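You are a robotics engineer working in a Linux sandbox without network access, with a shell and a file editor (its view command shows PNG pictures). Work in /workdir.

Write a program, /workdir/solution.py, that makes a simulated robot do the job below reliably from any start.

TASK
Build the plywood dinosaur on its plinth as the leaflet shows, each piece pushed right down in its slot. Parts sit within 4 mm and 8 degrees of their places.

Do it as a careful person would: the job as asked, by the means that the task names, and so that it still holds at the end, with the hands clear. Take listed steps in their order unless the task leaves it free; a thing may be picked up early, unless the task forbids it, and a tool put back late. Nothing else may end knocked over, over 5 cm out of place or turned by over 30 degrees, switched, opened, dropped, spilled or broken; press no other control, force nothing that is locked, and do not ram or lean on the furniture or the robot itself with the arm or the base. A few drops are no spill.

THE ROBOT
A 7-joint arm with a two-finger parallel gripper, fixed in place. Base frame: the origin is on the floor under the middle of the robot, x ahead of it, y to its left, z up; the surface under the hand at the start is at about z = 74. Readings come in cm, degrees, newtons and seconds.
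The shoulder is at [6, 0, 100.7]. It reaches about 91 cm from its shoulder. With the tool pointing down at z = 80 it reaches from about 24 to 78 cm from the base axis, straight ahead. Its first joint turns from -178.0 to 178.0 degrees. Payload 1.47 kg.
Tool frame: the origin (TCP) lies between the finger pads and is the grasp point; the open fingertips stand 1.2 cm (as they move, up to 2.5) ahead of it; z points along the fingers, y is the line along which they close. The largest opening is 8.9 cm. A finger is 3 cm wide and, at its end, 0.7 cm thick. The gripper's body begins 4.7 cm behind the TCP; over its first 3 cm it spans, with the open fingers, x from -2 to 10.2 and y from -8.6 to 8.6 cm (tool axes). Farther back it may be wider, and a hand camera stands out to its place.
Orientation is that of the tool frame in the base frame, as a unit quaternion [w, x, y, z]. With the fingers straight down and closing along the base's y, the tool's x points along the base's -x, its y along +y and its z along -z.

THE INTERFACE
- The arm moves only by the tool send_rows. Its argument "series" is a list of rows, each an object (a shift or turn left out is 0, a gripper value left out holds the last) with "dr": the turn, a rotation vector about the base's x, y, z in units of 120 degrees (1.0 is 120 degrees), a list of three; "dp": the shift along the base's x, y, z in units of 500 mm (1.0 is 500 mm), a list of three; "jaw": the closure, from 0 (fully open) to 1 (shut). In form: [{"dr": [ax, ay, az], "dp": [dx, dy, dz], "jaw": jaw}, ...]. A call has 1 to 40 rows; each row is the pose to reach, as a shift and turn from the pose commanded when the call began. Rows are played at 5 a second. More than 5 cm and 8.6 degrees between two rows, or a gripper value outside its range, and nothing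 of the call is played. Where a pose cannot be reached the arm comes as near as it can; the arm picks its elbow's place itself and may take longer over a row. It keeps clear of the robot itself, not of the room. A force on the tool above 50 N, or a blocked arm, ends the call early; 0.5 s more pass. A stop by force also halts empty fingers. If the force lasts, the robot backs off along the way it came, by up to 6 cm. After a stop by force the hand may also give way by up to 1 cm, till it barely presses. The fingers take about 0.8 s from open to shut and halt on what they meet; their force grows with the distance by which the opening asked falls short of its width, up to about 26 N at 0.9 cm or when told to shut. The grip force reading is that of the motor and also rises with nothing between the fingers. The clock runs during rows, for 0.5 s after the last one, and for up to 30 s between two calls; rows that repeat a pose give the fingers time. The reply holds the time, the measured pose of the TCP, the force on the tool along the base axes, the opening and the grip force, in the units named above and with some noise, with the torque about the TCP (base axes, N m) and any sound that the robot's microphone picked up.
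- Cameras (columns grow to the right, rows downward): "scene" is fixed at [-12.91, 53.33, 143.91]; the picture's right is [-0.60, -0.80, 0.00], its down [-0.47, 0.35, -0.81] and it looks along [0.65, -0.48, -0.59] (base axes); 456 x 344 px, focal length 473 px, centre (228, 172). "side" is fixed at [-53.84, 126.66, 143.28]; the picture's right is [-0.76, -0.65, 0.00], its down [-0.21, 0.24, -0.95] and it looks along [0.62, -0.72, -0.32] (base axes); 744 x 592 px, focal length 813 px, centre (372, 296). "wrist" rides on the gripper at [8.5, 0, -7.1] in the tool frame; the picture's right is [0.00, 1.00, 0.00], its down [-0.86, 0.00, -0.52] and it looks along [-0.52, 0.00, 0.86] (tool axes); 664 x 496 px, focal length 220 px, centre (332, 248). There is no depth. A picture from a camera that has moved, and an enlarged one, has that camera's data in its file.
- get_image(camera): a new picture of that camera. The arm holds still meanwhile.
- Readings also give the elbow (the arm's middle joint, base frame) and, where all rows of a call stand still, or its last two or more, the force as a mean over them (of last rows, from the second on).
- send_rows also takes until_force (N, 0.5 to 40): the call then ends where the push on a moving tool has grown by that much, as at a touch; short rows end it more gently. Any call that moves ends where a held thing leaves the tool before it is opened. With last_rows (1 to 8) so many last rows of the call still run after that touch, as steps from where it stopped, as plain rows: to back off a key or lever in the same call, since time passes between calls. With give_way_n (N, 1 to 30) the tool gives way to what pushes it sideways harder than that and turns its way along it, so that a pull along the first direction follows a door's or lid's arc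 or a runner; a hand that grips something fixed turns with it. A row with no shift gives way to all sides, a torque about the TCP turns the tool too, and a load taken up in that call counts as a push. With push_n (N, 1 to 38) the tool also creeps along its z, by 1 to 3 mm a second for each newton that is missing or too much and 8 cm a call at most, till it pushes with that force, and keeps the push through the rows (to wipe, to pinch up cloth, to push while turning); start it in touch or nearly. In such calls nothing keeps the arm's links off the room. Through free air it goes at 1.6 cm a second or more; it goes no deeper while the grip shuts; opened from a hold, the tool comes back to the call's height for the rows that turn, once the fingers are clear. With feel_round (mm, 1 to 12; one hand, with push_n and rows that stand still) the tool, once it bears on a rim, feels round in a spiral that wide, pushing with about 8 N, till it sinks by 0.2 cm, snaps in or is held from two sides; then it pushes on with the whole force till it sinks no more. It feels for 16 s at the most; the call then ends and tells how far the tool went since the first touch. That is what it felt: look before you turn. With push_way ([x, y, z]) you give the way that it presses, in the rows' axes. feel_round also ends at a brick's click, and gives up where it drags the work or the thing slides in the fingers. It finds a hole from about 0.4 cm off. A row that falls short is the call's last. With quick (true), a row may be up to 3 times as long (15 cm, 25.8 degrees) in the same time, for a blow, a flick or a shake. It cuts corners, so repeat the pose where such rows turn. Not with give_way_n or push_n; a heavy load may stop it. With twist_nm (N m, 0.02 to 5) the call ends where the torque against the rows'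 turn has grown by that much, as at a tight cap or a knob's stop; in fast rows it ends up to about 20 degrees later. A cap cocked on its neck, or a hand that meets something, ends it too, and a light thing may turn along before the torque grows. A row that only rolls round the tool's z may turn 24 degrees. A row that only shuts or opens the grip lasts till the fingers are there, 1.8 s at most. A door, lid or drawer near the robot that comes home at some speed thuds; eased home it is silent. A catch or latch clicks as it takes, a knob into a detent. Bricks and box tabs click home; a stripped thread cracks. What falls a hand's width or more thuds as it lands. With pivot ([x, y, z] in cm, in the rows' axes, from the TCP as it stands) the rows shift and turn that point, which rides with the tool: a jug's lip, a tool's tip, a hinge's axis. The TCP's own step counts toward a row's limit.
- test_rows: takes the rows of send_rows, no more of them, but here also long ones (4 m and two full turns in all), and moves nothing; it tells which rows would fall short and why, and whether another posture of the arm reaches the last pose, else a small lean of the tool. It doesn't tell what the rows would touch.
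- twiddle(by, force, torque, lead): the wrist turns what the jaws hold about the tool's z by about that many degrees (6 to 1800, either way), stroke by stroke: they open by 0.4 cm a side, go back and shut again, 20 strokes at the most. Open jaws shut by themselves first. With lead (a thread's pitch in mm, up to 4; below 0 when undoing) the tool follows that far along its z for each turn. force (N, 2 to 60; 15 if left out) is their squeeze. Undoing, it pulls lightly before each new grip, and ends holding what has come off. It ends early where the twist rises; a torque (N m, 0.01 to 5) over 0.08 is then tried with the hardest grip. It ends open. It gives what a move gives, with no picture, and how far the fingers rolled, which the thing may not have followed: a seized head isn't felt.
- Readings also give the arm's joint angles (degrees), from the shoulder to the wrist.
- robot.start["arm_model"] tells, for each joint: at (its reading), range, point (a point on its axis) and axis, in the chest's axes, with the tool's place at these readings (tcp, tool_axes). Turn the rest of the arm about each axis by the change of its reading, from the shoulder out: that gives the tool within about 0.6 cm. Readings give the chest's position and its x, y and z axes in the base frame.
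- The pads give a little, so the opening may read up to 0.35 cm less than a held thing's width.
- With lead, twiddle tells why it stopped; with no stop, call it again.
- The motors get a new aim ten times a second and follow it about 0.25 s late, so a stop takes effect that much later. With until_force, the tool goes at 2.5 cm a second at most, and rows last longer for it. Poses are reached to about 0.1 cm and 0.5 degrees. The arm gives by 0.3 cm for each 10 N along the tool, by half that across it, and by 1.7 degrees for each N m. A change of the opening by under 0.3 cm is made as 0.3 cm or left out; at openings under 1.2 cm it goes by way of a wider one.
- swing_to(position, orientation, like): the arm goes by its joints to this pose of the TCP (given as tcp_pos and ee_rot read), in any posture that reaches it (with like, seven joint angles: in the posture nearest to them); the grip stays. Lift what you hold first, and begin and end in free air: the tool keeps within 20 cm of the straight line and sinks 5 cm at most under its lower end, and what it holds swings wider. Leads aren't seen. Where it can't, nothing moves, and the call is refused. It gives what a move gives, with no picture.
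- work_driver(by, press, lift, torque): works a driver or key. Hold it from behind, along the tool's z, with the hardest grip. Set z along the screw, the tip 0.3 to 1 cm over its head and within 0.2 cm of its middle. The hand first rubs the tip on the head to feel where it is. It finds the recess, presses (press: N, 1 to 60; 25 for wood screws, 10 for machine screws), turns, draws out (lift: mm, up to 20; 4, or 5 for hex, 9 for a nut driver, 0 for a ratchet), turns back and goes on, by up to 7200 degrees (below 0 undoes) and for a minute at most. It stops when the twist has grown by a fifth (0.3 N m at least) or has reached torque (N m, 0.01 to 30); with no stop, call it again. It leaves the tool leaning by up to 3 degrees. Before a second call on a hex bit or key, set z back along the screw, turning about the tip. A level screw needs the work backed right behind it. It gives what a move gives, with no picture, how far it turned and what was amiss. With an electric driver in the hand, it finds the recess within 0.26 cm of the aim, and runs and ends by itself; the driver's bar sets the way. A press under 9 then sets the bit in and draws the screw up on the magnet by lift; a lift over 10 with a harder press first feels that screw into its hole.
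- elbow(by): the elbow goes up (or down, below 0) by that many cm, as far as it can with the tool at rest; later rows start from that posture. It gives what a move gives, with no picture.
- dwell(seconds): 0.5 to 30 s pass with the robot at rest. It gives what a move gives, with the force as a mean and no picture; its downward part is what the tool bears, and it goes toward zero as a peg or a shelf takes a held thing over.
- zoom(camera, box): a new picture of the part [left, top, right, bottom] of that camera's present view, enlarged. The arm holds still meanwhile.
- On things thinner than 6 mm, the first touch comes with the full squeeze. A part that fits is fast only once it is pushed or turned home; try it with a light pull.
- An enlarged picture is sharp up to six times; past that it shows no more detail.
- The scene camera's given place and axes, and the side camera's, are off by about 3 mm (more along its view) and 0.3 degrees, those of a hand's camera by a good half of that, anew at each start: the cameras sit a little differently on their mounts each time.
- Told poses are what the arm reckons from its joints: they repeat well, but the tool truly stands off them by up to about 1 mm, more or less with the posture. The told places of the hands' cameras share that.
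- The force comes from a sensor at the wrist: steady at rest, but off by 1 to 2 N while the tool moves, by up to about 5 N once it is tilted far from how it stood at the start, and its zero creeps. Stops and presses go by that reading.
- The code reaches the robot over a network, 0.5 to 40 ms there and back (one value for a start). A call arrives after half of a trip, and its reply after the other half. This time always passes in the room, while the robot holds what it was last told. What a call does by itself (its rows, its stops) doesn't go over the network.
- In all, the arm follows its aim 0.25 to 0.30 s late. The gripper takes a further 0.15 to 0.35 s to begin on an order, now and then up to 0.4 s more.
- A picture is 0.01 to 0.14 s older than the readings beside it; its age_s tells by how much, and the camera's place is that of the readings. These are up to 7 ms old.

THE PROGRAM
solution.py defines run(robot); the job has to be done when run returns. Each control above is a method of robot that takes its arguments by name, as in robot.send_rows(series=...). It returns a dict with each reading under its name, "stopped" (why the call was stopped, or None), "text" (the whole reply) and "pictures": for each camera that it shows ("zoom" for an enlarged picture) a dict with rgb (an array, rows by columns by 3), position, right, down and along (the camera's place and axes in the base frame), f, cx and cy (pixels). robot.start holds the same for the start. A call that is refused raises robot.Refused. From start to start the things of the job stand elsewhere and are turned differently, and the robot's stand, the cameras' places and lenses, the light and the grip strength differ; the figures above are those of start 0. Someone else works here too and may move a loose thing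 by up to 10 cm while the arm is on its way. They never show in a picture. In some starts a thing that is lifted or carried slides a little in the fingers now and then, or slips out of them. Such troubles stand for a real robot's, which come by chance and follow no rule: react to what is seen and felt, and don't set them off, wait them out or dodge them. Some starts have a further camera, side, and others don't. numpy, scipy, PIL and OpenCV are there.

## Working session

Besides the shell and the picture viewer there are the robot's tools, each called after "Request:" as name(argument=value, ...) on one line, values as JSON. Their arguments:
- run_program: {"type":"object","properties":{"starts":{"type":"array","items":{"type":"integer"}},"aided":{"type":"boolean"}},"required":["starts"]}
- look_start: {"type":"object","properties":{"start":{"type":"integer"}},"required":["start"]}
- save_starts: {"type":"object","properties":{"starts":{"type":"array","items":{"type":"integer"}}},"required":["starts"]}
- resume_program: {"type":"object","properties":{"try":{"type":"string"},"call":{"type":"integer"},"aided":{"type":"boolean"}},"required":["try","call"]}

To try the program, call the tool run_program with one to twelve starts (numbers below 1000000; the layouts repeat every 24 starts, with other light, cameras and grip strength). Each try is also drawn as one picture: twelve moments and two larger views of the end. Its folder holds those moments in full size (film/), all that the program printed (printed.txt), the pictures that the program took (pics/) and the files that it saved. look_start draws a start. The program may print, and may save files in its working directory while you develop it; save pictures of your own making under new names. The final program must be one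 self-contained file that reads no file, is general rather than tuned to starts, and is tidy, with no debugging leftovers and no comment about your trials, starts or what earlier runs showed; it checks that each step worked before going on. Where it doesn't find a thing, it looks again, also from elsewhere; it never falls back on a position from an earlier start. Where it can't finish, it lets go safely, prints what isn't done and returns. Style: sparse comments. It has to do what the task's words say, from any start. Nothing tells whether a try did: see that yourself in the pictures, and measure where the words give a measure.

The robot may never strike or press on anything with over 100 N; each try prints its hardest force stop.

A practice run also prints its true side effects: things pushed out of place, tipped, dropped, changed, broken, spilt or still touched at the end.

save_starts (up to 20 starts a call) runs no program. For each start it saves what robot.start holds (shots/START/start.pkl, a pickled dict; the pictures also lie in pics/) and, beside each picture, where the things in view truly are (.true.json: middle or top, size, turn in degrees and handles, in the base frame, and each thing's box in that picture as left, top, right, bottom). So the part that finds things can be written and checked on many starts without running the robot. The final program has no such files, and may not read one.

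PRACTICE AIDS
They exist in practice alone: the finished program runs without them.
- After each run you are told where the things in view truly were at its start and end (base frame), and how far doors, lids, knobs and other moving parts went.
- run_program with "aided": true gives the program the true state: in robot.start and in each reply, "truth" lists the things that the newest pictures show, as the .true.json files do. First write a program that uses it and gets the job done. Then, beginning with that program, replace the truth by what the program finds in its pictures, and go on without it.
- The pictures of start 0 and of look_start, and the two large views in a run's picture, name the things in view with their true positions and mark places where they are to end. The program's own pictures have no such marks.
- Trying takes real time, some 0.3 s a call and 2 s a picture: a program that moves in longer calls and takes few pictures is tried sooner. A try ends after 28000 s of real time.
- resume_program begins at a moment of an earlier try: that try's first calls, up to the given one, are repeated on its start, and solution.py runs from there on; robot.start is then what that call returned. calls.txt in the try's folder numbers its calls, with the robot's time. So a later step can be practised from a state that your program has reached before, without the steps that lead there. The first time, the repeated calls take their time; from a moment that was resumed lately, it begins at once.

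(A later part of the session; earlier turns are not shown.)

Request:
run_program(starts=[216,217,218,219,221,222,223,224,225,226,227], aided=true)

```text
start 216: the program ran to its end; ended at 782 s after 406 calls; force stops 0; side effects: none; picture: runs/036_start216/film.png
truly, at the start (base frame, cm): dinosaur plinth middle [53.1, -3.6, 75.0], turned -111.0 degrees; narrow leg piece middle [59.4, 34.3, 78.8], turned -108.0 degrees; wide leg piece middle [55.9, 23.3, 78.8], turned -108.0 degrees; backbone piece middle [30.5, -7.4, 79.4], turned -99.0 degrees; head piece middle [34.3, 21.7, 75.7], turned -84.0 degrees; small rib piece middle [46.8, 37.7, 78.3], turned -108.0 degrees; yellow back plate middle [44.9, -28.6, 77.1], turned -86.0 degrees; yellow back plate middle [50.9, -35.7, 77.1], turned -86.0 degrees; large rib piece middle [53.1, 36.0, 79.0], turned -108.0 degrees; orange back plate middle [45.4, -36.1, 77.7], turned -86.0 degrees; orange back plate middle [50.4, -28.2, 77.7], turned -86.0 degrees; large rib piece middle [49.6, 25.0, 79.0], turned -108.0 degrees; orange back plate middle [51.4, -43.2, 77.7], turned -86.0 degrees; orange back plate middle [56.4, -35.3, 77.7], turned -86.0 degrees; small rib piece middle [43.5, 27.2, 78.3], turned -108.0 degrees; yellow back plate middle [46.0, -43.6, 77.1], turned -86.0 degrees
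truly, at the end (base frame, cm): dinosaur plinth middle [53.1, -3.6, 75.0], turned -111.0 degrees; narrow leg piece middle [56.7, 5.7, 78.8], turned 159.0 degrees; wide leg piece middle [51.2, -8.2, 78.8], turned 159.0 degrees; backbone piece middle [52.4, -5.3, 84.3], turned -111.0 degrees; head piece middle [59.9, 14.2, 84.8], turned -111.0 degrees; small rib piece middle [55.8, 3.4, 84.8], turned 159.0 degrees; yellow back plate middle [48.7, -9.9, 89.3], turned 68.0 degrees; yellow back plate middle [57.5, 2.8, 88.2], turned 68.0 degrees; large rib piece middle [54.0, -1.2, 85.8], turned 159.0 degrees; orange back plate middle [55.7, -1.9, 90.5], turned 69.0 degrees; orange back plate middle [53.9, -6.6, 90.9], turned 69.0 degrees; large rib piece middle [52.2, -5.9, 86.2], turned 159.0 degrees; orange back plate middle [52.3, -0.6, 90.5], turned 69.0 degrees; orange back plate middle [50.5, -5.3, 90.9], turned 69.0 degrees; small rib piece middle [50.3, -10.6, 85.9], turned 158.0 degrees; yellow back plate middle [54.1, 4.1, 88.2], turned 69.0 degrees
The dinosaur is built.

start 217: the program ran to its end; ended at 1056 s after 549 calls; force stops 0; side effects: none; picture: runs/036_start217/film.png
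truly, at the start (base frame, cm): dinosaur plinth middle [40.7, 45.9, 75.0], turned -62.0 degrees; narrow leg piece middle [20.8, 81.6, 78.8], turned -46.0 degrees; wide leg piece middle [28.8, 73.4, 78.8], turned -46.0 degrees; backbone piece middle [30.9, 29.9, 79.4], turned -47.0 degrees; head piece middle [18.5, 54.9, 75.7], turned -125.0 degrees; small rib piece middle [11.8, 72.3, 78.3], turned -46.0 degrees; yellow back plate middle [53.4, 24.6, 77.1], turned -61.0 degrees; yellow back plate middle [61.8, 20.8, 77.1], turned -61.0 degrees; large rib piece middle [16.2, 77.0, 79.0], turned -46.0 degrees; orange back plate middle [57.0, 18.1, 77.7], turned -61.0 degrees; orange back plate middle [58.1, 27.3, 77.7], turned -61.0 degrees; large rib piece middle [24.3, 68.6, 79.0], turned -46.0 degrees; orange back plate middle [65.5, 14.3, 77.7], turned -61.0 degrees; orange back plate middle [66.6, 23.5, 77.7], turned -61.0 degrees; small rib piece middle [19.4, 64.3, 78.3], turned -46.0 degrees; yellow back plate middle [60.7, 11.6, 77.1], turned -61.0 degrees
truly, at the end (base frame, cm): dinosaur plinth middle [40.7, 45.9, 75.0], turned -62.0 degrees; narrow leg piece middle [36.0, 54.7, 78.8], turned -152.0 degrees; wide leg piece middle [43.1, 41.5, 78.8], turned -152.0 degrees; backbone piece middle [41.6, 44.2, 84.3], turned -62.0 degrees; head piece middle [31.7, 62.6, 84.8], turned -62.0 degrees; small rib piece middle [37.2, 52.5, 84.8], turned -153.0 degrees; yellow back plate middle [45.8, 40.2, 89.3], turned 117.0 degrees; yellow back plate middle [38.8, 53.3, 88.2], turned 117.0 degrees; large rib piece middle [41.9, 43.7, 86.2], turned -152.0 degrees; orange back plate middle [41.1, 49.0, 90.5], turned 116.0 degrees; orange back plate middle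 [43.5, 44.6, 90.9], turned 118.0 degrees; large rib piece middle [39.5, 48.1, 85.8], turned -152.0 degrees; orange back plate middle [37.9, 47.3, 90.5], turned 120.0 degrees; orange back plate middle [40.3, 42.9, 90.9], turned 118.0 degrees; small rib piece middle [44.2, 39.3, 85.9], turned -152.0 degrees; yellow back plate middle [35.6, 51.7, 88.2], turned 117.0 degrees
The dinosaur is built.

start 218: the program ran to its end; ended at 782 s after 415 calls; force stops 0; side effects: none; picture: runs/036_start218/film.png
truly, at the start (base frame, cm): dinosaur plinth middle [46.2, 35.3, 75.0], turned -48.0 degrees; narrow leg piece middle [23.1, 64.7, 78.8], turned -38.0 degrees; wide leg piece middle [32.1, 57.6, 78.8], turned -38.0 degrees; backbone piece middle [30.5, 19.4, 79.4], turned -42.0 degrees; head piece middle [11.3, 47.3, 75.7], turned 76.0 degrees; small rib piece middle [15.4, 54.2, 78.3], turned -38.0 degrees; yellow back plate middle [59.5, 14.1, 77.1], turned -50.0 degrees; yellow back plate middle [68.6, 11.8, 77.1], turned -50.0 degrees; large rib piece middle [19.2, 59.5, 79.0], turned -38.0 degrees; orange back plate middle [64.3, 8.3, 77.7], turned -50.0 degrees; orange back plate middle [63.8, 17.6, 77.7], turned -50.0 degrees; large rib piece middle [28.3, 52.3, 79.0], turned -38.0 degrees; orange back plate middle [73.3, 6.1, 77.7], turned -50.0 degrees; orange back plate middle [72.8, 15.3, 77.7], turned -50.0 degrees; small rib piece middle [24.0, 47.4, 78.3], turned -38.0 degrees; yellow back plate middle [69.1, 2.5, 77.1], turned -50.0 degrees
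truly, at the end (base frame, cm): dinosaur plinth middle [46.2, 35.3, 75.0], turned -48.0 degrees; narrow leg piece middle [39.5, 42.8, 78.8], turned -138.0 degrees; wide leg piece middle [49.5, 31.7, 78.8], turned -138.0 degrees; backbone piece middle [47.5, 34.0, 84.3], turned -48.0 degrees; head piece middle [33.4, 49.4, 84.8], turned -48.0 degrees; small rib piece middle [41.1, 40.9, 84.8], turned -138.0 degrees; yellow back plate middle [52.6, 31.0, 89.3], turned -48.0 degrees; yellow back plate middle [42.5, 42.1, 88.2], turned 131.0 degrees; large rib piece middle [44.5, 37.2, 85.8], turned -138.0 degrees; orange back plate middle [45.9, 38.4, 90.5], turned 132.0 degrees; orange back plate middle [49.2, 34.7, 90.9], turned -48.0 degrees; large rib piece middle [47.9, 33.5, 86.2], turned -138.0 degrees; orange back plate middle [43.2, 36.0, 90.5], turned 132.0 degrees; orange back plate middle [46.5, 32.3, 90.9], turned -48.0 degrees; small rib piece middle [51.2, 29.8, 85.9], turned -138.0 degrees; yellow back plate middle [39.8, 39.7, 88.2], turned 132.0 degrees
The dinosaur is built.

start 219: the program ran to its end; ended at 781 s after 410 calls; force stops 0; side effects: none; picture: runs/036_start219/film.png
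truly, at the start (base frame, cm): dinosaur plinth middle [50.6, 37.2, 75.0], turned 143.0 degrees; narrow leg piece middle [29.8, 71.0, 78.8], turned -43.0 degrees; wide leg piece middle [38.3, 63.2, 78.8], turned -43.0 degrees; backbone piece middle [36.8, 30.1, 79.4], turned -46.0 degrees; head piece middle [18.7, 36.1, 75.7], turned -73.0 degrees; small rib piece middle [21.4, 61.1, 78.3], turned -43.0 degrees; yellow back plate middle [58.8, 16.2, 77.1], turned -53.0 degrees; yellow back plate middle [67.7, 13.6, 77.1], turned -53.0 degrees; large rib piece middle [25.6, 66.0, 79.0], turned -43.0 degrees; orange back plate middle [63.4, 10.2, 77.7], turned -53.0 degrees; orange back plate middle [63.2, 19.5, 77.7], turned -53.0 degrees; large rib piece middle [34.1, 58.2, 79.0], turned -43.0 degrees; orange back plate middle [72.3, 7.6, 77.7], turned -53.0 degrees; orange back plate middle [72.1, 16.9, 77.7], turned -53.0 degrees; small rib piece middle [29.5, 53.6, 78.3], turned -43.0 degrees; yellow back plate middle [67.9, 4.3, 77.1], turned -53.0 degrees
truly, at the end (base frame, cm): dinosaur plinth middle [50.6, 37.2, 75.0], turned 143.0 degrees; narrow leg piece middle [58.6, 31.2, 78.8], turned -127.0 degrees; wide leg piece middle [46.6, 40.3, 78.8], turned -127.0 degrees; backbone piece middle [49.1, 38.4, 84.3], turned 143.0 degrees; head piece middle [65.7, 25.8, 84.8], turned 143.0 degrees; small rib piece middle [56.6, 32.7, 84.8], turned -127.0 degrees; yellow back plate middle [45.7, 43.2, 89.3], turned -37.0 degrees; yellow back plate middle [55.5, 31.3, 88.2], turned -37.0 degrees; large rib piece middle [52.6, 35.7, 85.8], turned -127.0 degrees; orange back plate middle [51.5, 34.3, 90.5], turned -37.0 degrees; orange back plate middle [47.5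, 37.3, 90.9], turned -37.0 degrees; large rib piece middle [48.6, 38.7, 86.2], turned -127.0 degrees; orange back plate middle [53.7, 37.2, 90.5], turned -37.0 degrees; orange back plate middle [49.7, 40.2, 90.9], turned -37.0 degrees; small rib piece middle [44.6, 41.8, 85.9], turned -127.0 degrees; yellow back plate middle [57.7, 34.2, 88.2], turned -37.0 degrees
The dinosaur is built.

start 221: the program ran to its end; ended at 739 s after 381 calls; force stops 0; side effects: none; picture: runs/036_start221/film.png
truly, at the start (base frame, cm): dinosaur plinth middle [46.8, 42.5, 75.0], turned 148.0 degrees; narrow leg piece middle [17.2, 76.4, 78.8], turned -49.0 degrees; wide leg piece middle [24.7, 67.7, 78.8], turned -49.0 degrees; backbone piece middle [31.6, 28.3, 79.4], turned -61.0 degrees; head piece middle [9.7, 53.1, 75.7], turned -96.0 degrees; small rib piece middle [7.7, 67.6, 78.3], turned -49.0 degrees; yellow back plate middle [60.0, 11.5, 77.1], turned -19.0 degrees; large rib piece middle [12.4, 72.0, 79.0], turned -49.0 degrees; orange back plate middle [67.1, 9.1, 77.7], turned -19.0 degrees; orange back plate middle [61.7, 16.7, 77.7], turned -19.0 degrees; large rib piece middle [20.0, 63.3, 79.0], turned -49.0 degrees; orange back plate middle [75.9, 11.9, 77.7], turned -19.0 degrees; orange back plate middle [70.6, 19.5, 77.7], turned -19.0 degrees; small rib piece middle [14.9, 59.2, 78.3], turned -49.0 degrees; yellow back plate middle [63.4, 21.9, 77.1], turned -19.0 degrees; red spike piece middle [77.7, 17.2, 78.1], turned -19.0 degrees
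truly, at the end (base frame, cm): dinosaur plinth middle [46.8, 42.5, 75.0], turned 148.0 degrees; narrow leg piece middle [55.2, 37.2, 78.8], turned -122.0 degrees; wide leg piece middle [42.5, 45.2, 78.8], turned -122.0 degrees; backbone piece middle [45.1, 43.5, 84.3], turned 148.0 degrees; head piece middle [62.8, 32.3, 84.8], turned 148.0 degrees; small rib piece middle [53.1, 38.5, 84.8], turned -122.0 degrees; yellow back plate middle [52.1, 37.0, 88.2], turned -32.0 degrees; yellow back plate middle [41.3, 48.0, 89.3], turned -32.0 degrees; large rib piece middle [44.6, 43.8, 86.2], turned -121.0 degrees; orange back plate middle [49.8, 42.7, 90.5], turned -32.0 degrees; orange back plate middle [47.9, 39.6, 90.5], turned -32.0 degrees; large rib piece middle [48.9, 41.2, 85.8], turned -122.0 degrees; orange back plate middle [43.7, 42.3, 90.9], turned -31.0 degrees; orange back plate middle [45.6, 45.4, 90.9], turned -32.0 degrees; small rib piece middle [40.4, 46.5, 85.9], turned -122.0 degrees; yellow back plate middle [54.0, 40.0, 88.2], turned -32.0 degrees
The dinosaur is built.

start 222: the program ran to its end; ended at 775 s after 399 calls; force stops 0; side effects: none; picture: runs/036_start222/film.png
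truly, at the start (base frame, cm): dinosaur plinth middle [54.3, -0.2, 75.0], turned -97.0 degrees; narrow leg piece middle [63.0, 35.4, 78.8], turned -87.0 degrees; wide leg piece middle [63.6, 23.9, 78.8], turned -87.0 degrees; backbone piece middle [35.9, -12.6, 79.4], turned -104.0 degrees; head piece middle [38.8, 19.1, 75.7], turned 130.0 degrees; small rib piece middle [50.0, 34.1, 78.3], turned -87.0 degrees; yellow back plate middle [49.9, -28.6, 77.1], turned -104.0 degrees; yellow back plate middle [53.4, -37.2, 77.1], turned -104.0 degrees; large rib piece middle [56.5, 34.8, 79.0], turned -87.0 degrees; orange back plate middle [48.1, -35.9, 77.7], turned -104.0 degrees; orange back plate middle [55.2, -30.0, 77.7], turned -104.0 degrees; large rib piece middle [57.2, 23.2, 79.0], turned -87.0 degrees; orange back plate middle [51.6, -44.5, 77.7], turned -104.0 degrees; orange back plate middle [58.7, -38.6, 77.7], turned -104.0 degrees; small rib piece middle [50.7, 23.2, 78.3], turned -87.0 degrees; yellow back plate middle [46.2, -43.2, 77.1], turned -104.0 degrees
truly, at the end (base frame, cm): dinosaur plinth middle [54.3, -0.2, 75.0], turned -97.0 degrees; narrow leg piece middle [55.5, 9.7, 78.8], turned 174.0 degrees; wide leg piece middle [53.8, -5.2, 78.8], turned 174.0 degrees; backbone piece middle [54.1, -2.1, 84.3], turned -97.0 degrees; head piece middle [56.5, 18.7, 84.8], turned -97.0 degrees; small rib piece middle [55.2, 7.2, 84.8], turned 173.0 degrees; yellow back plate middle [51.7, -7.5, 89.3], turned -97.0 degrees; yellow back plate middle [57.0, 7.0, 88.2], turned 84.0 degrees; large rib piece middle [54.6, 2.3, 85.8], turned 174.0 degrees; orange back plate middle [56.4, 2.1, 90.5], turned 84.0 degrees; orange back plate middle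 [55.8, -2.9, 90.9], turned 84.0 degrees; large rib piece middle [54.0, -2.7, 86.2], turned 174.0 degrees; orange back plate middle [52.8, 2.5, 90.5], turned 84.0 degrees; orange back plate middle [52.3, -2.5, 90.9], turned 84.0 degrees; small rib piece middle [53.5, -7.6, 85.9], turned 174.0 degrees; yellow back plate middle [53.4, 7.4, 88.2], turned 83.0 degrees
The dinosaur is built.

start 223: the program ran to its end; ended at 767 s after 405 calls; force stops 0; side effects: none; picture: runs/036_start223/film.png
truly, at the start (base frame, cm): dinosaur plinth middle [42.4, 38.9, 75.0], turned -45.0 degrees; narrow leg piece middle [23.9, 72.4, 78.8], turned -55.0 degrees; wide leg piece middle [30.6, 63.0, 78.8], turned -55.0 degrees; backbone piece middle [26.8, 30.2, 79.4], turned -35.0 degrees; head piece middle [4.8, 45.5, 75.7], turned 110.0 degrees; small rib piece middle [13.6, 64.5, 78.3], turned -55.0 degrees; yellow back plate middle [53.0, 17.7, 77.1], turned -57.0 degrees; yellow back plate middle [61.7, 14.3, 77.1], turned -57.0 degrees; large rib piece middle [18.7, 68.5, 79.0], turned -55.0 degrees; orange back plate middle [57.1, 11.4, 77.7], turned -57.0 degrees; orange back plate middle [57.6, 20.6, 77.7], turned -57.0 degrees; large rib piece middle [25.5, 59.0, 79.0], turned -55.0 degrees; orange back plate middle [65.7, 8.0, 77.7], turned -57.0 degrees; orange back plate middle [66.3, 17.3, 77.7], turned -57.0 degrees; small rib piece middle [20.0, 55.5, 78.3], turned -55.0 degrees; yellow back plate middle [61.1, 5.0, 77.1], turned -57.0 degrees
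truly, at the end (base frame, cm): dinosaur plinth middle [42.4, 38.9, 75.0], turned -45.0 degrees; narrow leg piece middle [35.3, 45.9, 78.8], turned -135.0 degrees; wide leg piece middle [46.0, 35.3, 78.8], turned -135.0 degrees; backbone piece middle [43.8, 37.5, 84.3], turned -45.0 degrees; head piece middle [28.9, 52.2, 84.8], turned -45.0 degrees; small rib piece middle [37.1, 44.1, 84.8], turned -135.0 degrees; yellow back plate middle [46.5, 32.3, 89.3], turned -46.0 degrees; yellow back plate middle [38.4, 45.4, 88.2], turned 134.0 degrees; large rib piece middle [40.6, 40.6, 85.8], turned -135.0 degrees; orange back plate middle [41.9, 41.9, 90.5], turned 135.0 degrees; orange back plate middle [45.4, 38.4, 90.9], turned -45.0 degrees; large rib piece middle [44.2, 37.1, 86.2], turned -135.0 degrees; orange back plate middle [39.4, 39.3, 90.5], turned 135.0 degrees; orange back plate middle [42.9, 35.8, 90.9], turned -45.0 degrees; small rib piece middle [47.8, 33.6, 85.9], turned -135.0 degrees; yellow back plate middle [35.9, 42.8, 88.2], turned 135.0 degrees
The dinosaur is built.

start 224: the program ran to its end; ended at 766 s after 400 calls; force stops 0; side effects: none; picture: runs/036_start224/film.png
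truly, at the start (base frame, cm): dinosaur plinth middle [35.5, 43.5, 75.0], turned -48.0 degrees; narrow leg piece middle [12.9, 79.0, 78.8], turned -39.0 degrees; wide leg piece middle [21.9, 71.8, 78.8], turned -39.0 degrees; backbone piece middle [26.0, 27.9, 79.4], turned -40.0 degrees; head piece middle [6.7, 49.8, 75.7], turned -153.0 degrees; small rib piece middle [5.2, 68.5, 78.3], turned -39.0 degrees; yellow back plate middle [48.0, 15.6, 77.1], turned -24.0 degrees; yellow back plate middle [57.1, 17.5, 77.1], turned -24.0 degrees; large rib piece middle [9.0, 73.8, 79.0], turned -39.0 degrees; orange back plate middle [54.8, 12.5, 77.7], turned -24.0 degrees; orange back plate middle [50.2, 20.6, 77.7], turned -24.0 degrees; large rib piece middle [18.0, 66.6, 79.0], turned -39.0 degrees; orange back plate middle [63.9, 14.5, 77.7], turned -24.0 degrees; orange back plate middle [59.3, 22.6, 77.7], turned -24.0 degrees; small rib piece middle [13.8, 61.7, 78.3], turned -39.0 degrees; yellow back plate middle [61.7, 9.5, 77.1], turned -24.0 degrees
truly, at the end (base frame, cm): dinosaur plinth middle [35.5, 43.5, 75.0], turned -48.0 degrees; narrow leg piece middle [28.8, 50.9, 78.8], turned -138.0 degrees; wide leg piece middle [38.9, 39.8, 78.8], turned -138.0 degrees; backbone piece middle [36.8, 42.1, 84.3], turned -48.0 degrees; head piece middle [22.8, 57.6, 84.8], turned -48.0 degrees; small rib piece middle [30.5, 49.1, 84.8], turned -137.0 degrees; yellow back plate middle [39.2, 36.7, 89.3], turned 132.0 degrees; yellow back plate middle [31.8, 50.3, 88.2], turned 132.0 degrees; large rib piece middle [37.2, 41.7, 86.2], turned -138.0 degrees; orange back plate middle [35.2, 46.6, 90.5], turned 132.0 degrees; orange back plate middle [38.6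, 42.9, 90.9], turned 132.0 degrees; large rib piece middle [33.9, 45.4, 85.8], turned -138.0 degrees; orange back plate middle [32.5, 44.2, 90.5], turned 132.0 degrees; orange back plate middle [35.9, 40.5, 90.9], turned 132.0 degrees; small rib piece middle [40.6, 38.0, 85.9], turned -138.0 degrees; yellow back plate middle [29.2, 47.9, 88.2], turned 132.0 degrees
The dinosaur is built.

start 225: the program ran to its end; ended at 861 s after 432 calls; force stops 0; side effects: none; picture: runs/036_start225/film.png
truly, at the start (base frame, cm): dinosaur plinth middle [53.8, 1.9, 75.0], turned -92.0 degrees; narrow leg piece middle [57.2, 38.0, 78.8], turned -83.0 degrees; wide leg piece middle [58.5, 26.5, 78.8], turned -83.0 degrees; backbone piece middle [34.3, 3.9, 79.4], turned -82.0 degrees; head piece middle [31.0, 29.6, 75.7], turned -153.0 degrees; small rib piece middle [44.4, 36.0, 78.3], turned -83.0 degrees; yellow back plate middle [41.7, -23.7, 77.1], turned -88.0 degrees; yellow back plate middle [47.5, -30.9, 77.1], turned -88.0 degrees; large rib piece middle [50.8, 37.0, 79.0], turned -83.0 degrees; orange back plate middle [42.0, -31.2, 77.7], turned -88.0 degrees; orange back plate middle [47.2, -23.5, 77.7], turned -88.0 degrees; large rib piece middle [52.1, 25.5, 79.0], turned -83.0 degrees; orange back plate middle [47.9, -38.4, 77.7], turned -88.0 degrees; orange back plate middle [53.0, -30.7, 77.7], turned -88.0 degrees; small rib piece middle [45.6, 25.1, 78.3], turned -83.0 degrees; yellow back plate middle [42.4, -38.7, 77.1], turned -88.0 degrees
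truly, at the end (base frame, cm): dinosaur plinth middle [53.7, 1.9, 75.0], turned -93.0 degrees; narrow leg piece middle [54.1, 11.9, 78.8], turned 177.0 degrees; wide leg piece middle [53.5, -3.1, 78.8], turned 177.0 degrees; backbone piece middle [53.6, 0.0, 84.3], turned -92.0 degrees; head piece middle [54.5, 20.9, 84.8], turned -93.0 degrees; small rib piece middle [54.0, 9.4, 84.8], turned 178.0 degrees; yellow back plate middle [51.6, -5.5, 89.3], turned -92.0 degrees; yellow back plate middle [55.9, 9.3, 88.2], turned 88.0 degrees; large rib piece middle [53.8, 4.4, 85.8], turned 178.0 degrees; orange back plate middle [55.6, 4.3, 90.5], turned 88.0 degrees; orange back plate middle [55.4, -0.7, 90.9], turned 87.0 degrees; large rib piece middle [53.6, -0.6, 86.2], turned 177.0 degrees; orange back plate middle [52.0, 4.5, 90.5], turned 88.0 degrees; orange back plate middle [51.8, -0.5, 90.9], turned 87.0 degrees; small rib piece middle [53.4, -5.6, 85.9], turned 178.0 degrees; yellow back plate middle [52.3, 9.4, 88.2], turned 88.0 degrees
The dinosaur is built.

start 226: the program ran to its end; ended at 757 s after 400 calls; force stops 0; side effects: none; picture: runs/036_start226/film.png
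truly, at the start (base frame, cm): dinosaur plinth middle [48.5, 27.2, 75.0], turned 129.0 degrees; narrow leg piece middle [30.9, 65.7, 78.8], turned -45.0 degrees; wide leg piece middle [38.9, 57.5, 78.8], turned -45.0 degrees; backbone piece middle [42.1, 12.4, 79.4], turned -46.0 degrees; head piece middle [25.1, 36.6, 75.7], turned 82.0 degrees; small rib piece middle [22.0, 56.2, 78.3], turned -45.0 degrees; yellow back plate middle [60.6, 8.0, 77.1], turned -58.0 degrees; yellow back plate middle [69.3, 4.6, 77.1], turned -58.0 degrees; large rib piece middle [26.4, 61.0, 79.0], turned -45.0 degrees; orange back plate middle [64.7, 1.7, 77.7], turned -58.0 degrees; orange back plate middle [65.3, 11.0, 77.7], turned -58.0 degrees; large rib piece middle [34.5, 52.8, 79.0], turned -45.0 degrees; orange back plate middle [73.3, -1.7, 77.7], turned -58.0 degrees; orange back plate middle [73.9, 7.6, 77.7], turned -58.0 degrees; small rib piece middle [29.7, 48.4, 78.3], turned -45.0 degrees; yellow back plate middle [68.7, -4.7, 77.1], turned -58.0 degrees
truly, at the end (base frame, cm): dinosaur plinth middle [48.5, 27.2, 75.0], turned 129.0 degrees; narrow leg piece middle [54.8, 19.4, 78.8], turned -141.0 degrees; wide leg piece middle [45.3, 31.1, 78.8], turned -141.0 degrees; backbone piece middle [47.3, 28.7, 84.3], turned 129.0 degrees; head piece middle [60.4, 12.4, 84.8], turned 129.0 degrees; small rib piece middle [53.2, 21.4, 84.8], turned -141.0 degrees; yellow back plate middle [45.2, 34.2, 89.3], turned 129.0 degrees; yellow back plate middle [51.8, 20.3, 88.2], turned -52.0 degrees; large rib piece middle [50.0, 25.3, 85.8], turned -141.0 degrees; orange back plate middle [48.7, 24.1, 90.5], turned -51.0 degrees; orange back plate middle [45.5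, 28.0, 90.9], turned -51.0 degrees; large rib piece middle [46.9, 29.1, 86.2], turned -141.0 degrees; orange back plate middle [51.5, 26.4, 90.5], turned -52.0 degrees; orange back plate middle [48.3, 30.3, 90.9], turned -51.0 degrees; small rib piece middle [43.8, 33.0, 85.9], turned -141.0 degrees; yellow back plate middle [54.6, 22.5, 88.2], turned -51.0 degrees
The dinosaur is built.

start 227: the program ran to its end; ended at 748 s after 413 calls; force stops 0; side effects: none; picture: runs/036_start227/film.png
truly, at the start (base frame, cm): dinosaur plinth middle [46.1, 42.3, 75.0], turned -19.0 degrees; narrow leg piece middle [23.1, 74.5, 78.8], turned -37.0 degrees; wide leg piece middle [32.3, 67.6, 78.8], turned -37.0 degrees; backbone piece middle [32.3, 27.8, 79.4], turned -37.0 degrees; head piece middle [12.8, 46.5, 75.7], turned 174.0 degrees; small rib piece middle [15.7, 63.8, 78.3], turned -37.0 degrees; yellow back plate middle [54.5, 12.9, 77.1], turned -49.0 degrees; yellow back plate middle [63.6, 10.9, 77.1], turned -49.0 degrees; large rib piece middle [19.3, 69.2, 79.0], turned -37.0 degrees; orange back plate middle [59.4, 7.3, 77.7], turned -49.0 degrees; orange back plate middle [58.7, 16.5, 77.7], turned -49.0 degrees; large rib piece middle [28.6, 62.2, 79.0], turned -37.0 degrees; orange back plate middle [68.5, 5.2, 77.7], turned -49.0 degrees; orange back plate middle [67.8, 14.5, 77.7], turned -49.0 degrees; small rib piece middle [24.4, 57.2, 78.3], turned -37.0 degrees; yellow back plate middle [64.4, 1.6, 77.1], turned -49.0 degrees
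truly, at the end (base frame, cm): dinosaur plinth middle [46.1, 42.3, 75.0], turned -19.0 degrees; narrow leg piece middle [36.6, 45.5, 78.8], turned -109.0 degrees; wide leg piece middle [50.8, 40.6, 78.8], turned -109.0 degrees; backbone piece middle [47.9, 41.6, 84.3], turned -19.0 degrees; head piece middle [28.1, 48.4, 84.8], turned -19.0 degrees; small rib piece middle [39.0, 44.7, 84.8], turned -108.0 degrees; yellow back plate middle [52.6, 38.1, 89.3], turned -18.0 degrees; yellow back plate middle [39.5, 46.4, 88.2], turned -18.0 degrees; large rib piece middle [43.7, 43.0, 85.8], turned -109.0 degrees; orange back plate middle [44.3, 44.8, 90.5], turned -19.0 degrees; orange back plate middle [49.0, 43.1, 90.9], turned -19.0 degrees; large rib piece middle [48.4, 41.4, 86.2], turned -109.0 degrees; orange back plate middle [43.1, 41.3, 90.5], turned -19.0 degrees; orange back plate middle [47.9, 39.7, 90.9], turned -19.0 degrees; small rib piece middle [53.1, 39.8, 85.9], turned -108.0 degrees; yellow back plate middle [38.4, 43.0, 88.2], turned -18.0 degrees
The dinosaur is built.
```

```bash
cd /workdir; python3 sm.py 036 | cut -c1-1500; cp -r src src_old_036
```

```text
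== 036_start216 steps 20 calls   406 real 1218
1.widel w0.14@0.80 F0.0; 3.fernf w0.14@0.81 F0.0; 10.yellp hold[0.0, -0.0, -0.0, -2.3] #044; 11.yellp hold[0.0, -0.0, -0.0, -2.6] #049; 17.yellp hold[0.1, -0.0, 0.1, -2.6] #075
== 036_start217 steps 20 calls   549 real 1575
1.widel best shift 6.0 ['head', 'rib rack'] [-0.81 -4.16 0. ]; 1.widel slid [-0.8 -4.15 -0.01] [0.1 0.1 0.1]; 1.widel slid [-0.82 -4.01 0.12] [0.3 3.4 1.4]; 
  1.widel SLIP; FOUND 0.74 z4.9 slope90 #9; 1.widel PRESS wide leg [-0. -0.02 0.05 -0.19 0.02 -0.03]; 2.narrl w0.14@0.73 F-0.3; 5.headh w0.14@0.87 F-0.2; 10.yellp hold[0.0, -0.0, -0.5, -2.9] #051; 11.yellp hold[0.1, -0.1, 0.1, -2.5] #056; 12.oranp play 30 {} None off [ 25.21 -29.74 0.04] F [-0.2 0.3 0.2] w 0.0 stopped in row 9: the held thing left the tool; the commanded pose is now the measured one; 
  12.oranp SLIP; FOUND 0.88 z2.2 slope0 #62; 12.oranp CLASP 4.1; 12.oranp WAYOUT [-0.38 0.32 0. ]; 12.oranp hold[-0.1, 0.1, 0.4, -0.1] #064; 12.oranp SCOOP 52 1.35; 13.oranp hold[0.2, 0.0, -0.4, 0.4] #072; 16.yellp play 32 {} None off [17.57 -9.9 -0.02] F [-0.1 0.2 0.4] w 0.0 stopped in row 8: the held thing left the tool; the commanded pose is now the measured one; 
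  16.yellp SLIP; FOUND 0.73 z2.1 slope0 #85; 16.yellp CLASP 3.4; 16.yellp SCOOP 52 1.35
== 036_start218 steps 20 calls   415 real 1162
1.widel best shift 4.0 ['head', 'rib rack'] [-1.27 -4.04 0. ]; 1.widel slid [-1.22 -4.1 0.03] [-0.5 0.2 -0.4]; 1.widel slid [-1.19 -3.84 0.07] [0.2 3.8 0.2]; 1.widel w0.14@0.67 F-0.2; 2.narrl w0.14@0.79 F0.2; 3.fernf w0.14@0.75 F-0.4; 6.smalr w0.14@0.99 F-0.1; 9.smalr hold[-0.1, -0.0, -0.1, -4.3] #044; 10.yellp hold[0.0, -0.1, -0.4, -2.7] #049; 11.yellp hold[-0.0, -0.1, -0.0, -2.4] #054
== 036_start219 steps 20 calls   410 real 1251
1.widel best shift 3.8 ['rib rack'] [-1.54 -3.95 0. ]; 1.widel slid [-1.57 -3.9 0.06] [0.7 1.7 0.5]; 1.widel best shift 5.1 ['plate rack'] [-1.2 -4.05 0. ]; 1.widel slid [-1.12 -3.95 0.09] [0.3 2.4 1.8]; 1.widel w0.14@0.69 F0.5; 2.narrl w0.14@0.72 F-0.3; 5.headh w0.14@0.99 F-0.2; 10.yellp piece[0.3, -0.0, -0.0, -0.2, 0.4, 0.1] #045
== 036_start221 steps 20 calls   381 real 1119
1.widel w0.14@0.67 F0.1; 3.fernf w0.14@0.73 F-1.0
== 036_start222 steps 20 calls   399 real 1125
1.widel best shift 3.5 ['rib rack'] [-4.16 -0.72 -0. ]; 1.widel slid [-4.1 -0.72 0.09] [2.6 0.9 0.8]; 1.widel w0.14@0.67 F-0.2; 3.fernf w0.14@0.74 F0.5; 11.yellp hold[0.1, 0.1, -0.0, -2.7] #050
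== 036_start223 steps 20 calls   405 real 1239
1.widel best shift 3.4 ['rib rack'] [-2.34 -3.47 0. ]; 1.widel slid [-2.2 -3.35 0.03] [2.5 2.4 1. ]; 2.narrl w0.14@0.70 F0.2; 3.fernf w0.14@0.79 F-0.1; 4.backb w0.14@1.09 F0.3; 18.tails w0.14@0.57 F0.0
== 036_start224 steps 20 calls   400 real 1200
1.widel best shift 4.4 ['rib rack'] [-3.04 -2.95 0. ]; 1.widel slid [-2.96 -2.9 0.1 ] [1.7 2.3 0.3]; 1.widel w0.14@0.71 F0.1; 2.narrl w0.14@0.79 F-0.2; 3.fernf w0.14@0.86 F-0.3; 10.yellp hold[-0.3, -0.1, -0.0, 0.0] #043; 11.yellp hold[-0.3, -0.1, -0.0, 0.2] #047
== 036_start225 steps 20 calls   432 real 1247
1.widel w0.14@0.63 F8.3; 1.widel w0.20@0.62 F7.4; 1.widel w0.28@0.61 F7.7; 1.widel NOT IN; 1.widel w0.14@0.78 F0.1; 2.narrl w0.14@0.79 F0.3; 2.narrl w0.14@0.14 F0.2; 3.fernf w0.14@0.73 F-0.1; 14.oranp hold[0.3, -0.1, -0.5, 1.2] #060; 18.tails play 19 {} None off [ 1.38 -9.34 0.03] F [-0.3 0.5 -0.1] w 0.0 stopped in row 14: the held thing left the tool; the commanded pose is now the measured one; 
  18.tails SLIP; FOUND 0.70 z5.0 slope90 #79; 18.tails SCOOP 0 2.3; 18.tails w0.14@1.41 F-0.1
== 036_start226 steps 20 calls   400 real 1149
1.widel best shift 4.9 ['plate rack'] [-0.36 -4.2 0. ]; 1.widel slid [-0.27 -4.1 0.11] [1.3 2.7 1.1]; 2.narrl w0.14@0.74 F-0.2; 4.backb w0.14@1.08 F0.2; 10.yellp piece[0.3, -0.0, 0.0, -0.2, 0.4, 0.1] #045; 16.yellp hold[0.1, -0.1, 0.0, -2.0] #071
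== 036_start227 steps 20 calls   413 real 1143
1.widel best shift 3.8 ['rib rack'] [-2.31 -3.41 -0. ]; 1.widel slid [-2.26 -3.33 0.04] [ 1.5 2.7 -0.3]; 10.yellp hold[0.0, 0.0, -0.0, 2.6] #046
```

```bash
cd /workdir; awk '$1>=14 && $1<=46' runs/036_start225/log.txt | cut -c1-230
```

```text
   14 play 3 {} None off [ 0.02 -0.04 -0.02] F [-0.2 -0.2 -0.5] w 0.61 None 
   15 play 17 {} None off [ 0.01 -0.03 -0.03] F [ 0.2  0.  -0.4] w 0.61 None 
   16 play 11 {'until_force': 4.0} None off [-0.02  0.01  0.02] F [ 0.2  0.2 -0.5] w 0.61 None 
   18   either [0.77] 
   18   fit hold [-0.03 -0.09 -0.05  0.06  0.19 -0.16] root [ 0.05 -0.16 -0.02 -0.1 ] piece [0. 0. 0. 0. 0. 0.] [0.81 0.81 0.64 0.88 0.88 0.88 0.67 0.57] [004]
   19 play 7 {'until_force': 4.0} None off [ 0.01 -0.    0.01] F [-0.1  0.4 -0.7] w 0.61 None 
   20 play 13 {'until_force': 3.0} None off [-0.    0.03  0.85] F [ 0.5 -0.2  0.2] w 0.61 stopped in row 8: the force on the tool changed by as much as was asked; the commanded pose now lies on the row's line, as far along as the 
   20   gap [-0.    0.03  0.65] [ 0.3 -0.4  0.7] 
   21 play 26 {} None off [ 0.01 -0.03  0.28] F [-2.9  0.   7.8] w 0.61 None 
   21   wiggled 0.14 [ 0.01 -0.    0.63] [-3.1 -0.2  8.3] 
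   22 play 1 {} None off [ 0.05 -0.03  0.16] F [-1.3  0.1  5.5] w 0.61 None 
   23 play 7 {'until_force': 3.0} None off [ 0.05 -0.03  0.98] F [0.2 0.  1.1] w 0.61 stopped in row 3: the force on the tool changed by as much as was asked; the commanded pose now lies on the row's line, as far along as the tool
   23   gap [-0.   -0.    0.63] [ 0.  -0.2  1.6] 
   24 play 26 {} None off [0.01 0.01 0.29] F [-3.1 -0.2  6.9] w 0.61 None 
   24   wiggled 0.20 [0.01 0.01 0.62] [-3.3 -0.4  7.4] 
   25 play 1 {} None off [0.05 0.01 0.18] F [0.1 0.2 3.6] w 0.61 None 
   26 play 7 {'until_force': 3.0} None off [0.05 0.02 1.  ] F [ 0.3 -0.3  0.3] w 0.61 stopped in row 3: the force on the tool changed by as much as was asked; the commanded pose now lies on the row's line, as far along as the tool
   26   gap [-0.    0.01  0.62] [ 0.1 -0.5  0.8] 
   27 play 26 {} None off [-0.05  0.01  0.29] F [-3.1 -0.7  7.2] w 0.61 None 
   27   wiggled 0.28 [-0.05  0.02  0.61] [-3.3 -0.9  7.7] 
   28 play 1 {} None off [-0.    0.03  0.19] F [ 0.3 -0.4  4.1] w 0.61 None 
   29 play 7 {'until_force': 3.0} None off [-0.    0.06  1.02] F [ 0.4 -0.5  0.5] w 0.61 stopped in row 3: the force on the tool changed by as much as was asked; the commanded pose now lies on the row's line, as far along as the t
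   29   gap [-0.05  0.06  0.63] [ 0.2 -0.7  1. ] 
   29 NOT IN 
   30 play 5 {} None off [-0.06 -0.1  -0.02] F [ 0.   0.  -0.5] w 0.61 None 
   31 play 8 {} None off [-0.05 -0.1  -0.02] F [-0.1  0.  -0.5] w 0.61 None 
   33   either [0.65, 0.75, 0.7] 
   33   presented [ 0 30  0] [2.95 2.54] [-0.16  0.04 -0.5   0.08  0.59  0.2 ] [0.74 0.82 0.62 0.84] [005]
   34 play 6 {} None off [-0.04  0.03 -0.05] F [ 0.4 -0.1 -0.9] w 0.61 None 
   35 play 11 {'until_force': 4.0} None off [-0.   -0.02  0.03] F [ 0.1  0.  -0.6] w 0.61 None 
   37   either [0.79] 
   37   fit hold [ 0.18 -0.07 -0.08 -0.24  0.09 -0.26] root [-0.01 -0.1  -0.03 -0.21] piece [0. 0. 0. 0. 0. 0.] [0.85 0.82 0.64 0.85 0.83 0.87 0.69 0.59] [006]
   38 play 7 {'until_force': 4.0} None off [-0.   -0.04 -0.04] F [ 0.7 -0.3 -0.3] w 0.61 None 
   39 play 13 {'until_force': 3.0} None off [0.02 0.02 1.2 ] F [ 0.2 -0.1 -0.6] w 0.61 stopped in row 5: the force on the tool changed by as much as was asked; the commanded pose now lies on the row's line, as far along as the too
   39   gap [0.02 0.02 1.03] [ 0.1 -0.1  0. ] 
   40 play 26 {} None off [ 0.03 -0.01  0.05] F [-0.4  0.4 -0.5] w 0.61 None 
   40   wiggled 0.14 [0.05 0.01 0.78] [-0.5  0.4  0.1] 
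   41 play 1 {} None off [ 0.04 -0.02  0.05] F [-0.5  0.2 -0.6] w 0.61 None 
   42 play 8 {'until_force': 3.0} None off [-0.   -0.04  0.36] F [-0.4  0.3  0. ] w 0.61 stopped in row 7: the force on the tool changed by as much as was asked; the commanded pose now lies on the row's line, as far along as the t
   42   gap [ 0.01 -0.01  0.11] [-0.5  0.3  0.6] 
   43 play 1 {} 1.7999999999999998 off [0. 0. 0.] F [0.1 0.  0.1] w 1.81 None 
   44 play 5 {} None off [-0.02 -0.02  0.03] F [ 0.2  0.  -0.5] w 1.81 None 
   46   fit hold [0. 0. 0. 0. 0. 0.] root [ 0.   -0.01 -0.02  0.08] piece [ 0.01  0.    0.04 -0.08 -0.07 -0.02] [0.91 0.79 0.78 0.91 0.89 0.87 0.69 0.78] [007]
   46   either [0.84] 
   46   scores wide leg [0.92 0.79 0.78 0.91] 
   46   check wide leg [0.04 0.11] 
   46 seated [] [008]
   46 ===== narrow leg 
   46 take narrow leg [0.  0.  4.7] [ 0.  0. -1.] [63.91 36.48 81.89 59.98  0.03 -0.11  0.  ] 
```

```bash
cd /workdir && wc -l src/* && cat build.sh && cat main_drop.py && cat dropper.py && ls
```

```text
    77 src/a_head.py
   125 src/b_shape.py
   111 src/c_kit.py
   183 src/d_vision.py
    98 src/e_find.py
   114 src/ea_hunt.py
   189 src/f_arm.py
    46 src/g_eyes.py
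   168 src/h_grasp.py
    62 src/i_job.py
   256 src/j_scene.py
   116 src/k_plan.py
   164 src/ka_rescue.py
   458 src/l_job.py
  2167 total
#!/bin/sh
# ./build.sh dev|final
cd /workdir
if [ "$1" = final ]; then cat src/*.py | grep -v '^ *debug(' > solution.py; else cat src/*.py debugger.py $2 > solution.py; fi
python3 -m py_compile solution.py
# start // 24 % 4 picks which pieces are dropped and how far the build goes
_last, _drops = {0: (4, [0, 1, 2, 3, 4]), 1: (4, [0, 2, 3]), 2: (8, [4, 5, 6, 7, 8]), 3: (18, [9, 10, 12, 14, 17, 18])}[_START // 24 % 4]
_todo.update(_drops)
_survey = Job.survey
def _short(self):
    _survey(self); self.seats[:] = self.seats[:_last + 1]
Job.survey = _short

_advance = Job.advance
def _skipping(self):
    try: _advance(self)
    except Trouble as t:
        empty = [s for s in self.seats if not s.piece]; ready = [s for s in empty if s.step == empty[0].step]
        debug('GAVEUP', t)
        if self.family(self.hold) or ready[0].step in (0, 1): raise
        gone = [s for s in ready if s.kind in str(t)][-1:] or ready[-1:]
        self.seats[:] = [s for s in self.seats if s not in gone and s.base not in gone]
        _todo.clear() if ready[0].step < 4 and 0 else None
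Job.advance = _skipping


# ---- dev only: drop pieces on purpose
import re as _re
_START = int(_re.search(r'start(\d+)', _os.getcwd()).group(1)) if 'start' in _os.getcwd() else 0
_rng = np.random.default_rng(_START)
_place = Job.place
_todo = set()
def _drop_on_way(job, piece, seat, turn):
    n = job.seats.index(seat)
    if n not in _todo: return _place(job, piece, seat, turn)
    _todo.discard(n)
    arm = job.arm
    goal = moved(seat.world @ at(yaw=turn) @ inv(piece.world) @ arm.pose, (seat.depth + HOVER) * UP)
    path = arm.route(goal, job.cruise(), 39 if piece.name == 'backbone' else None)
    path += arm.between(path[-1], goal, 1.5) + [goal] * 2
    k = int(_rng.integers(2, len(path) - 1)); path = path[:k + 3][-40:] if k < 38 else path[:40]
    rows = [{'dp': ((T - arm.aim)[:3, 3] / 50).tolist(), 'dr': (turn_of(T @ inv(arm.aim)) / 120).tolist()} for T in path]
    rows[min(max(k - 2, 0), 36)]['jaw'] = closure(piece.shape.thick + .8)
    arm.note(arm.robot.send_rows(series=rows)); arm.settle()
    debug('DROP at row', k, 'of', len(path))
    raise Slip
Job.place = _drop_on_way
__pycache__
build.sh
debugger.py
dev.py
devlib.py
devmain.py
dropper.py
dumper.py
e1.py
e2.py
ed.py
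fall.py
fallback_030.py
fitshape.py
lg.sh
main.py
main_data.py
main_drop.py
mont.py
om.py
ov.py
ovs.py
pics
rect.py
rect2.py
runs
sd.py
shapes0.py
shots
sm.py
solution.py
src
src_old_011
src_old_022
src_old_027
src_old_031
src_old_033
src_old_036
start0
t1.py
t10.py
t11.py
t12.py
t13.py
t14.py
t15.py
t16.py
t17.py
t18.py
t19.py
t2.py
t20.py
t21.py
t22.py
t23.py
t24.py
t25.py
t26.py
t27.py
t3.py
t4.py
t5.py
t6.py
t7.py
t8.py
t9.py
tr.py
v
x.py
```

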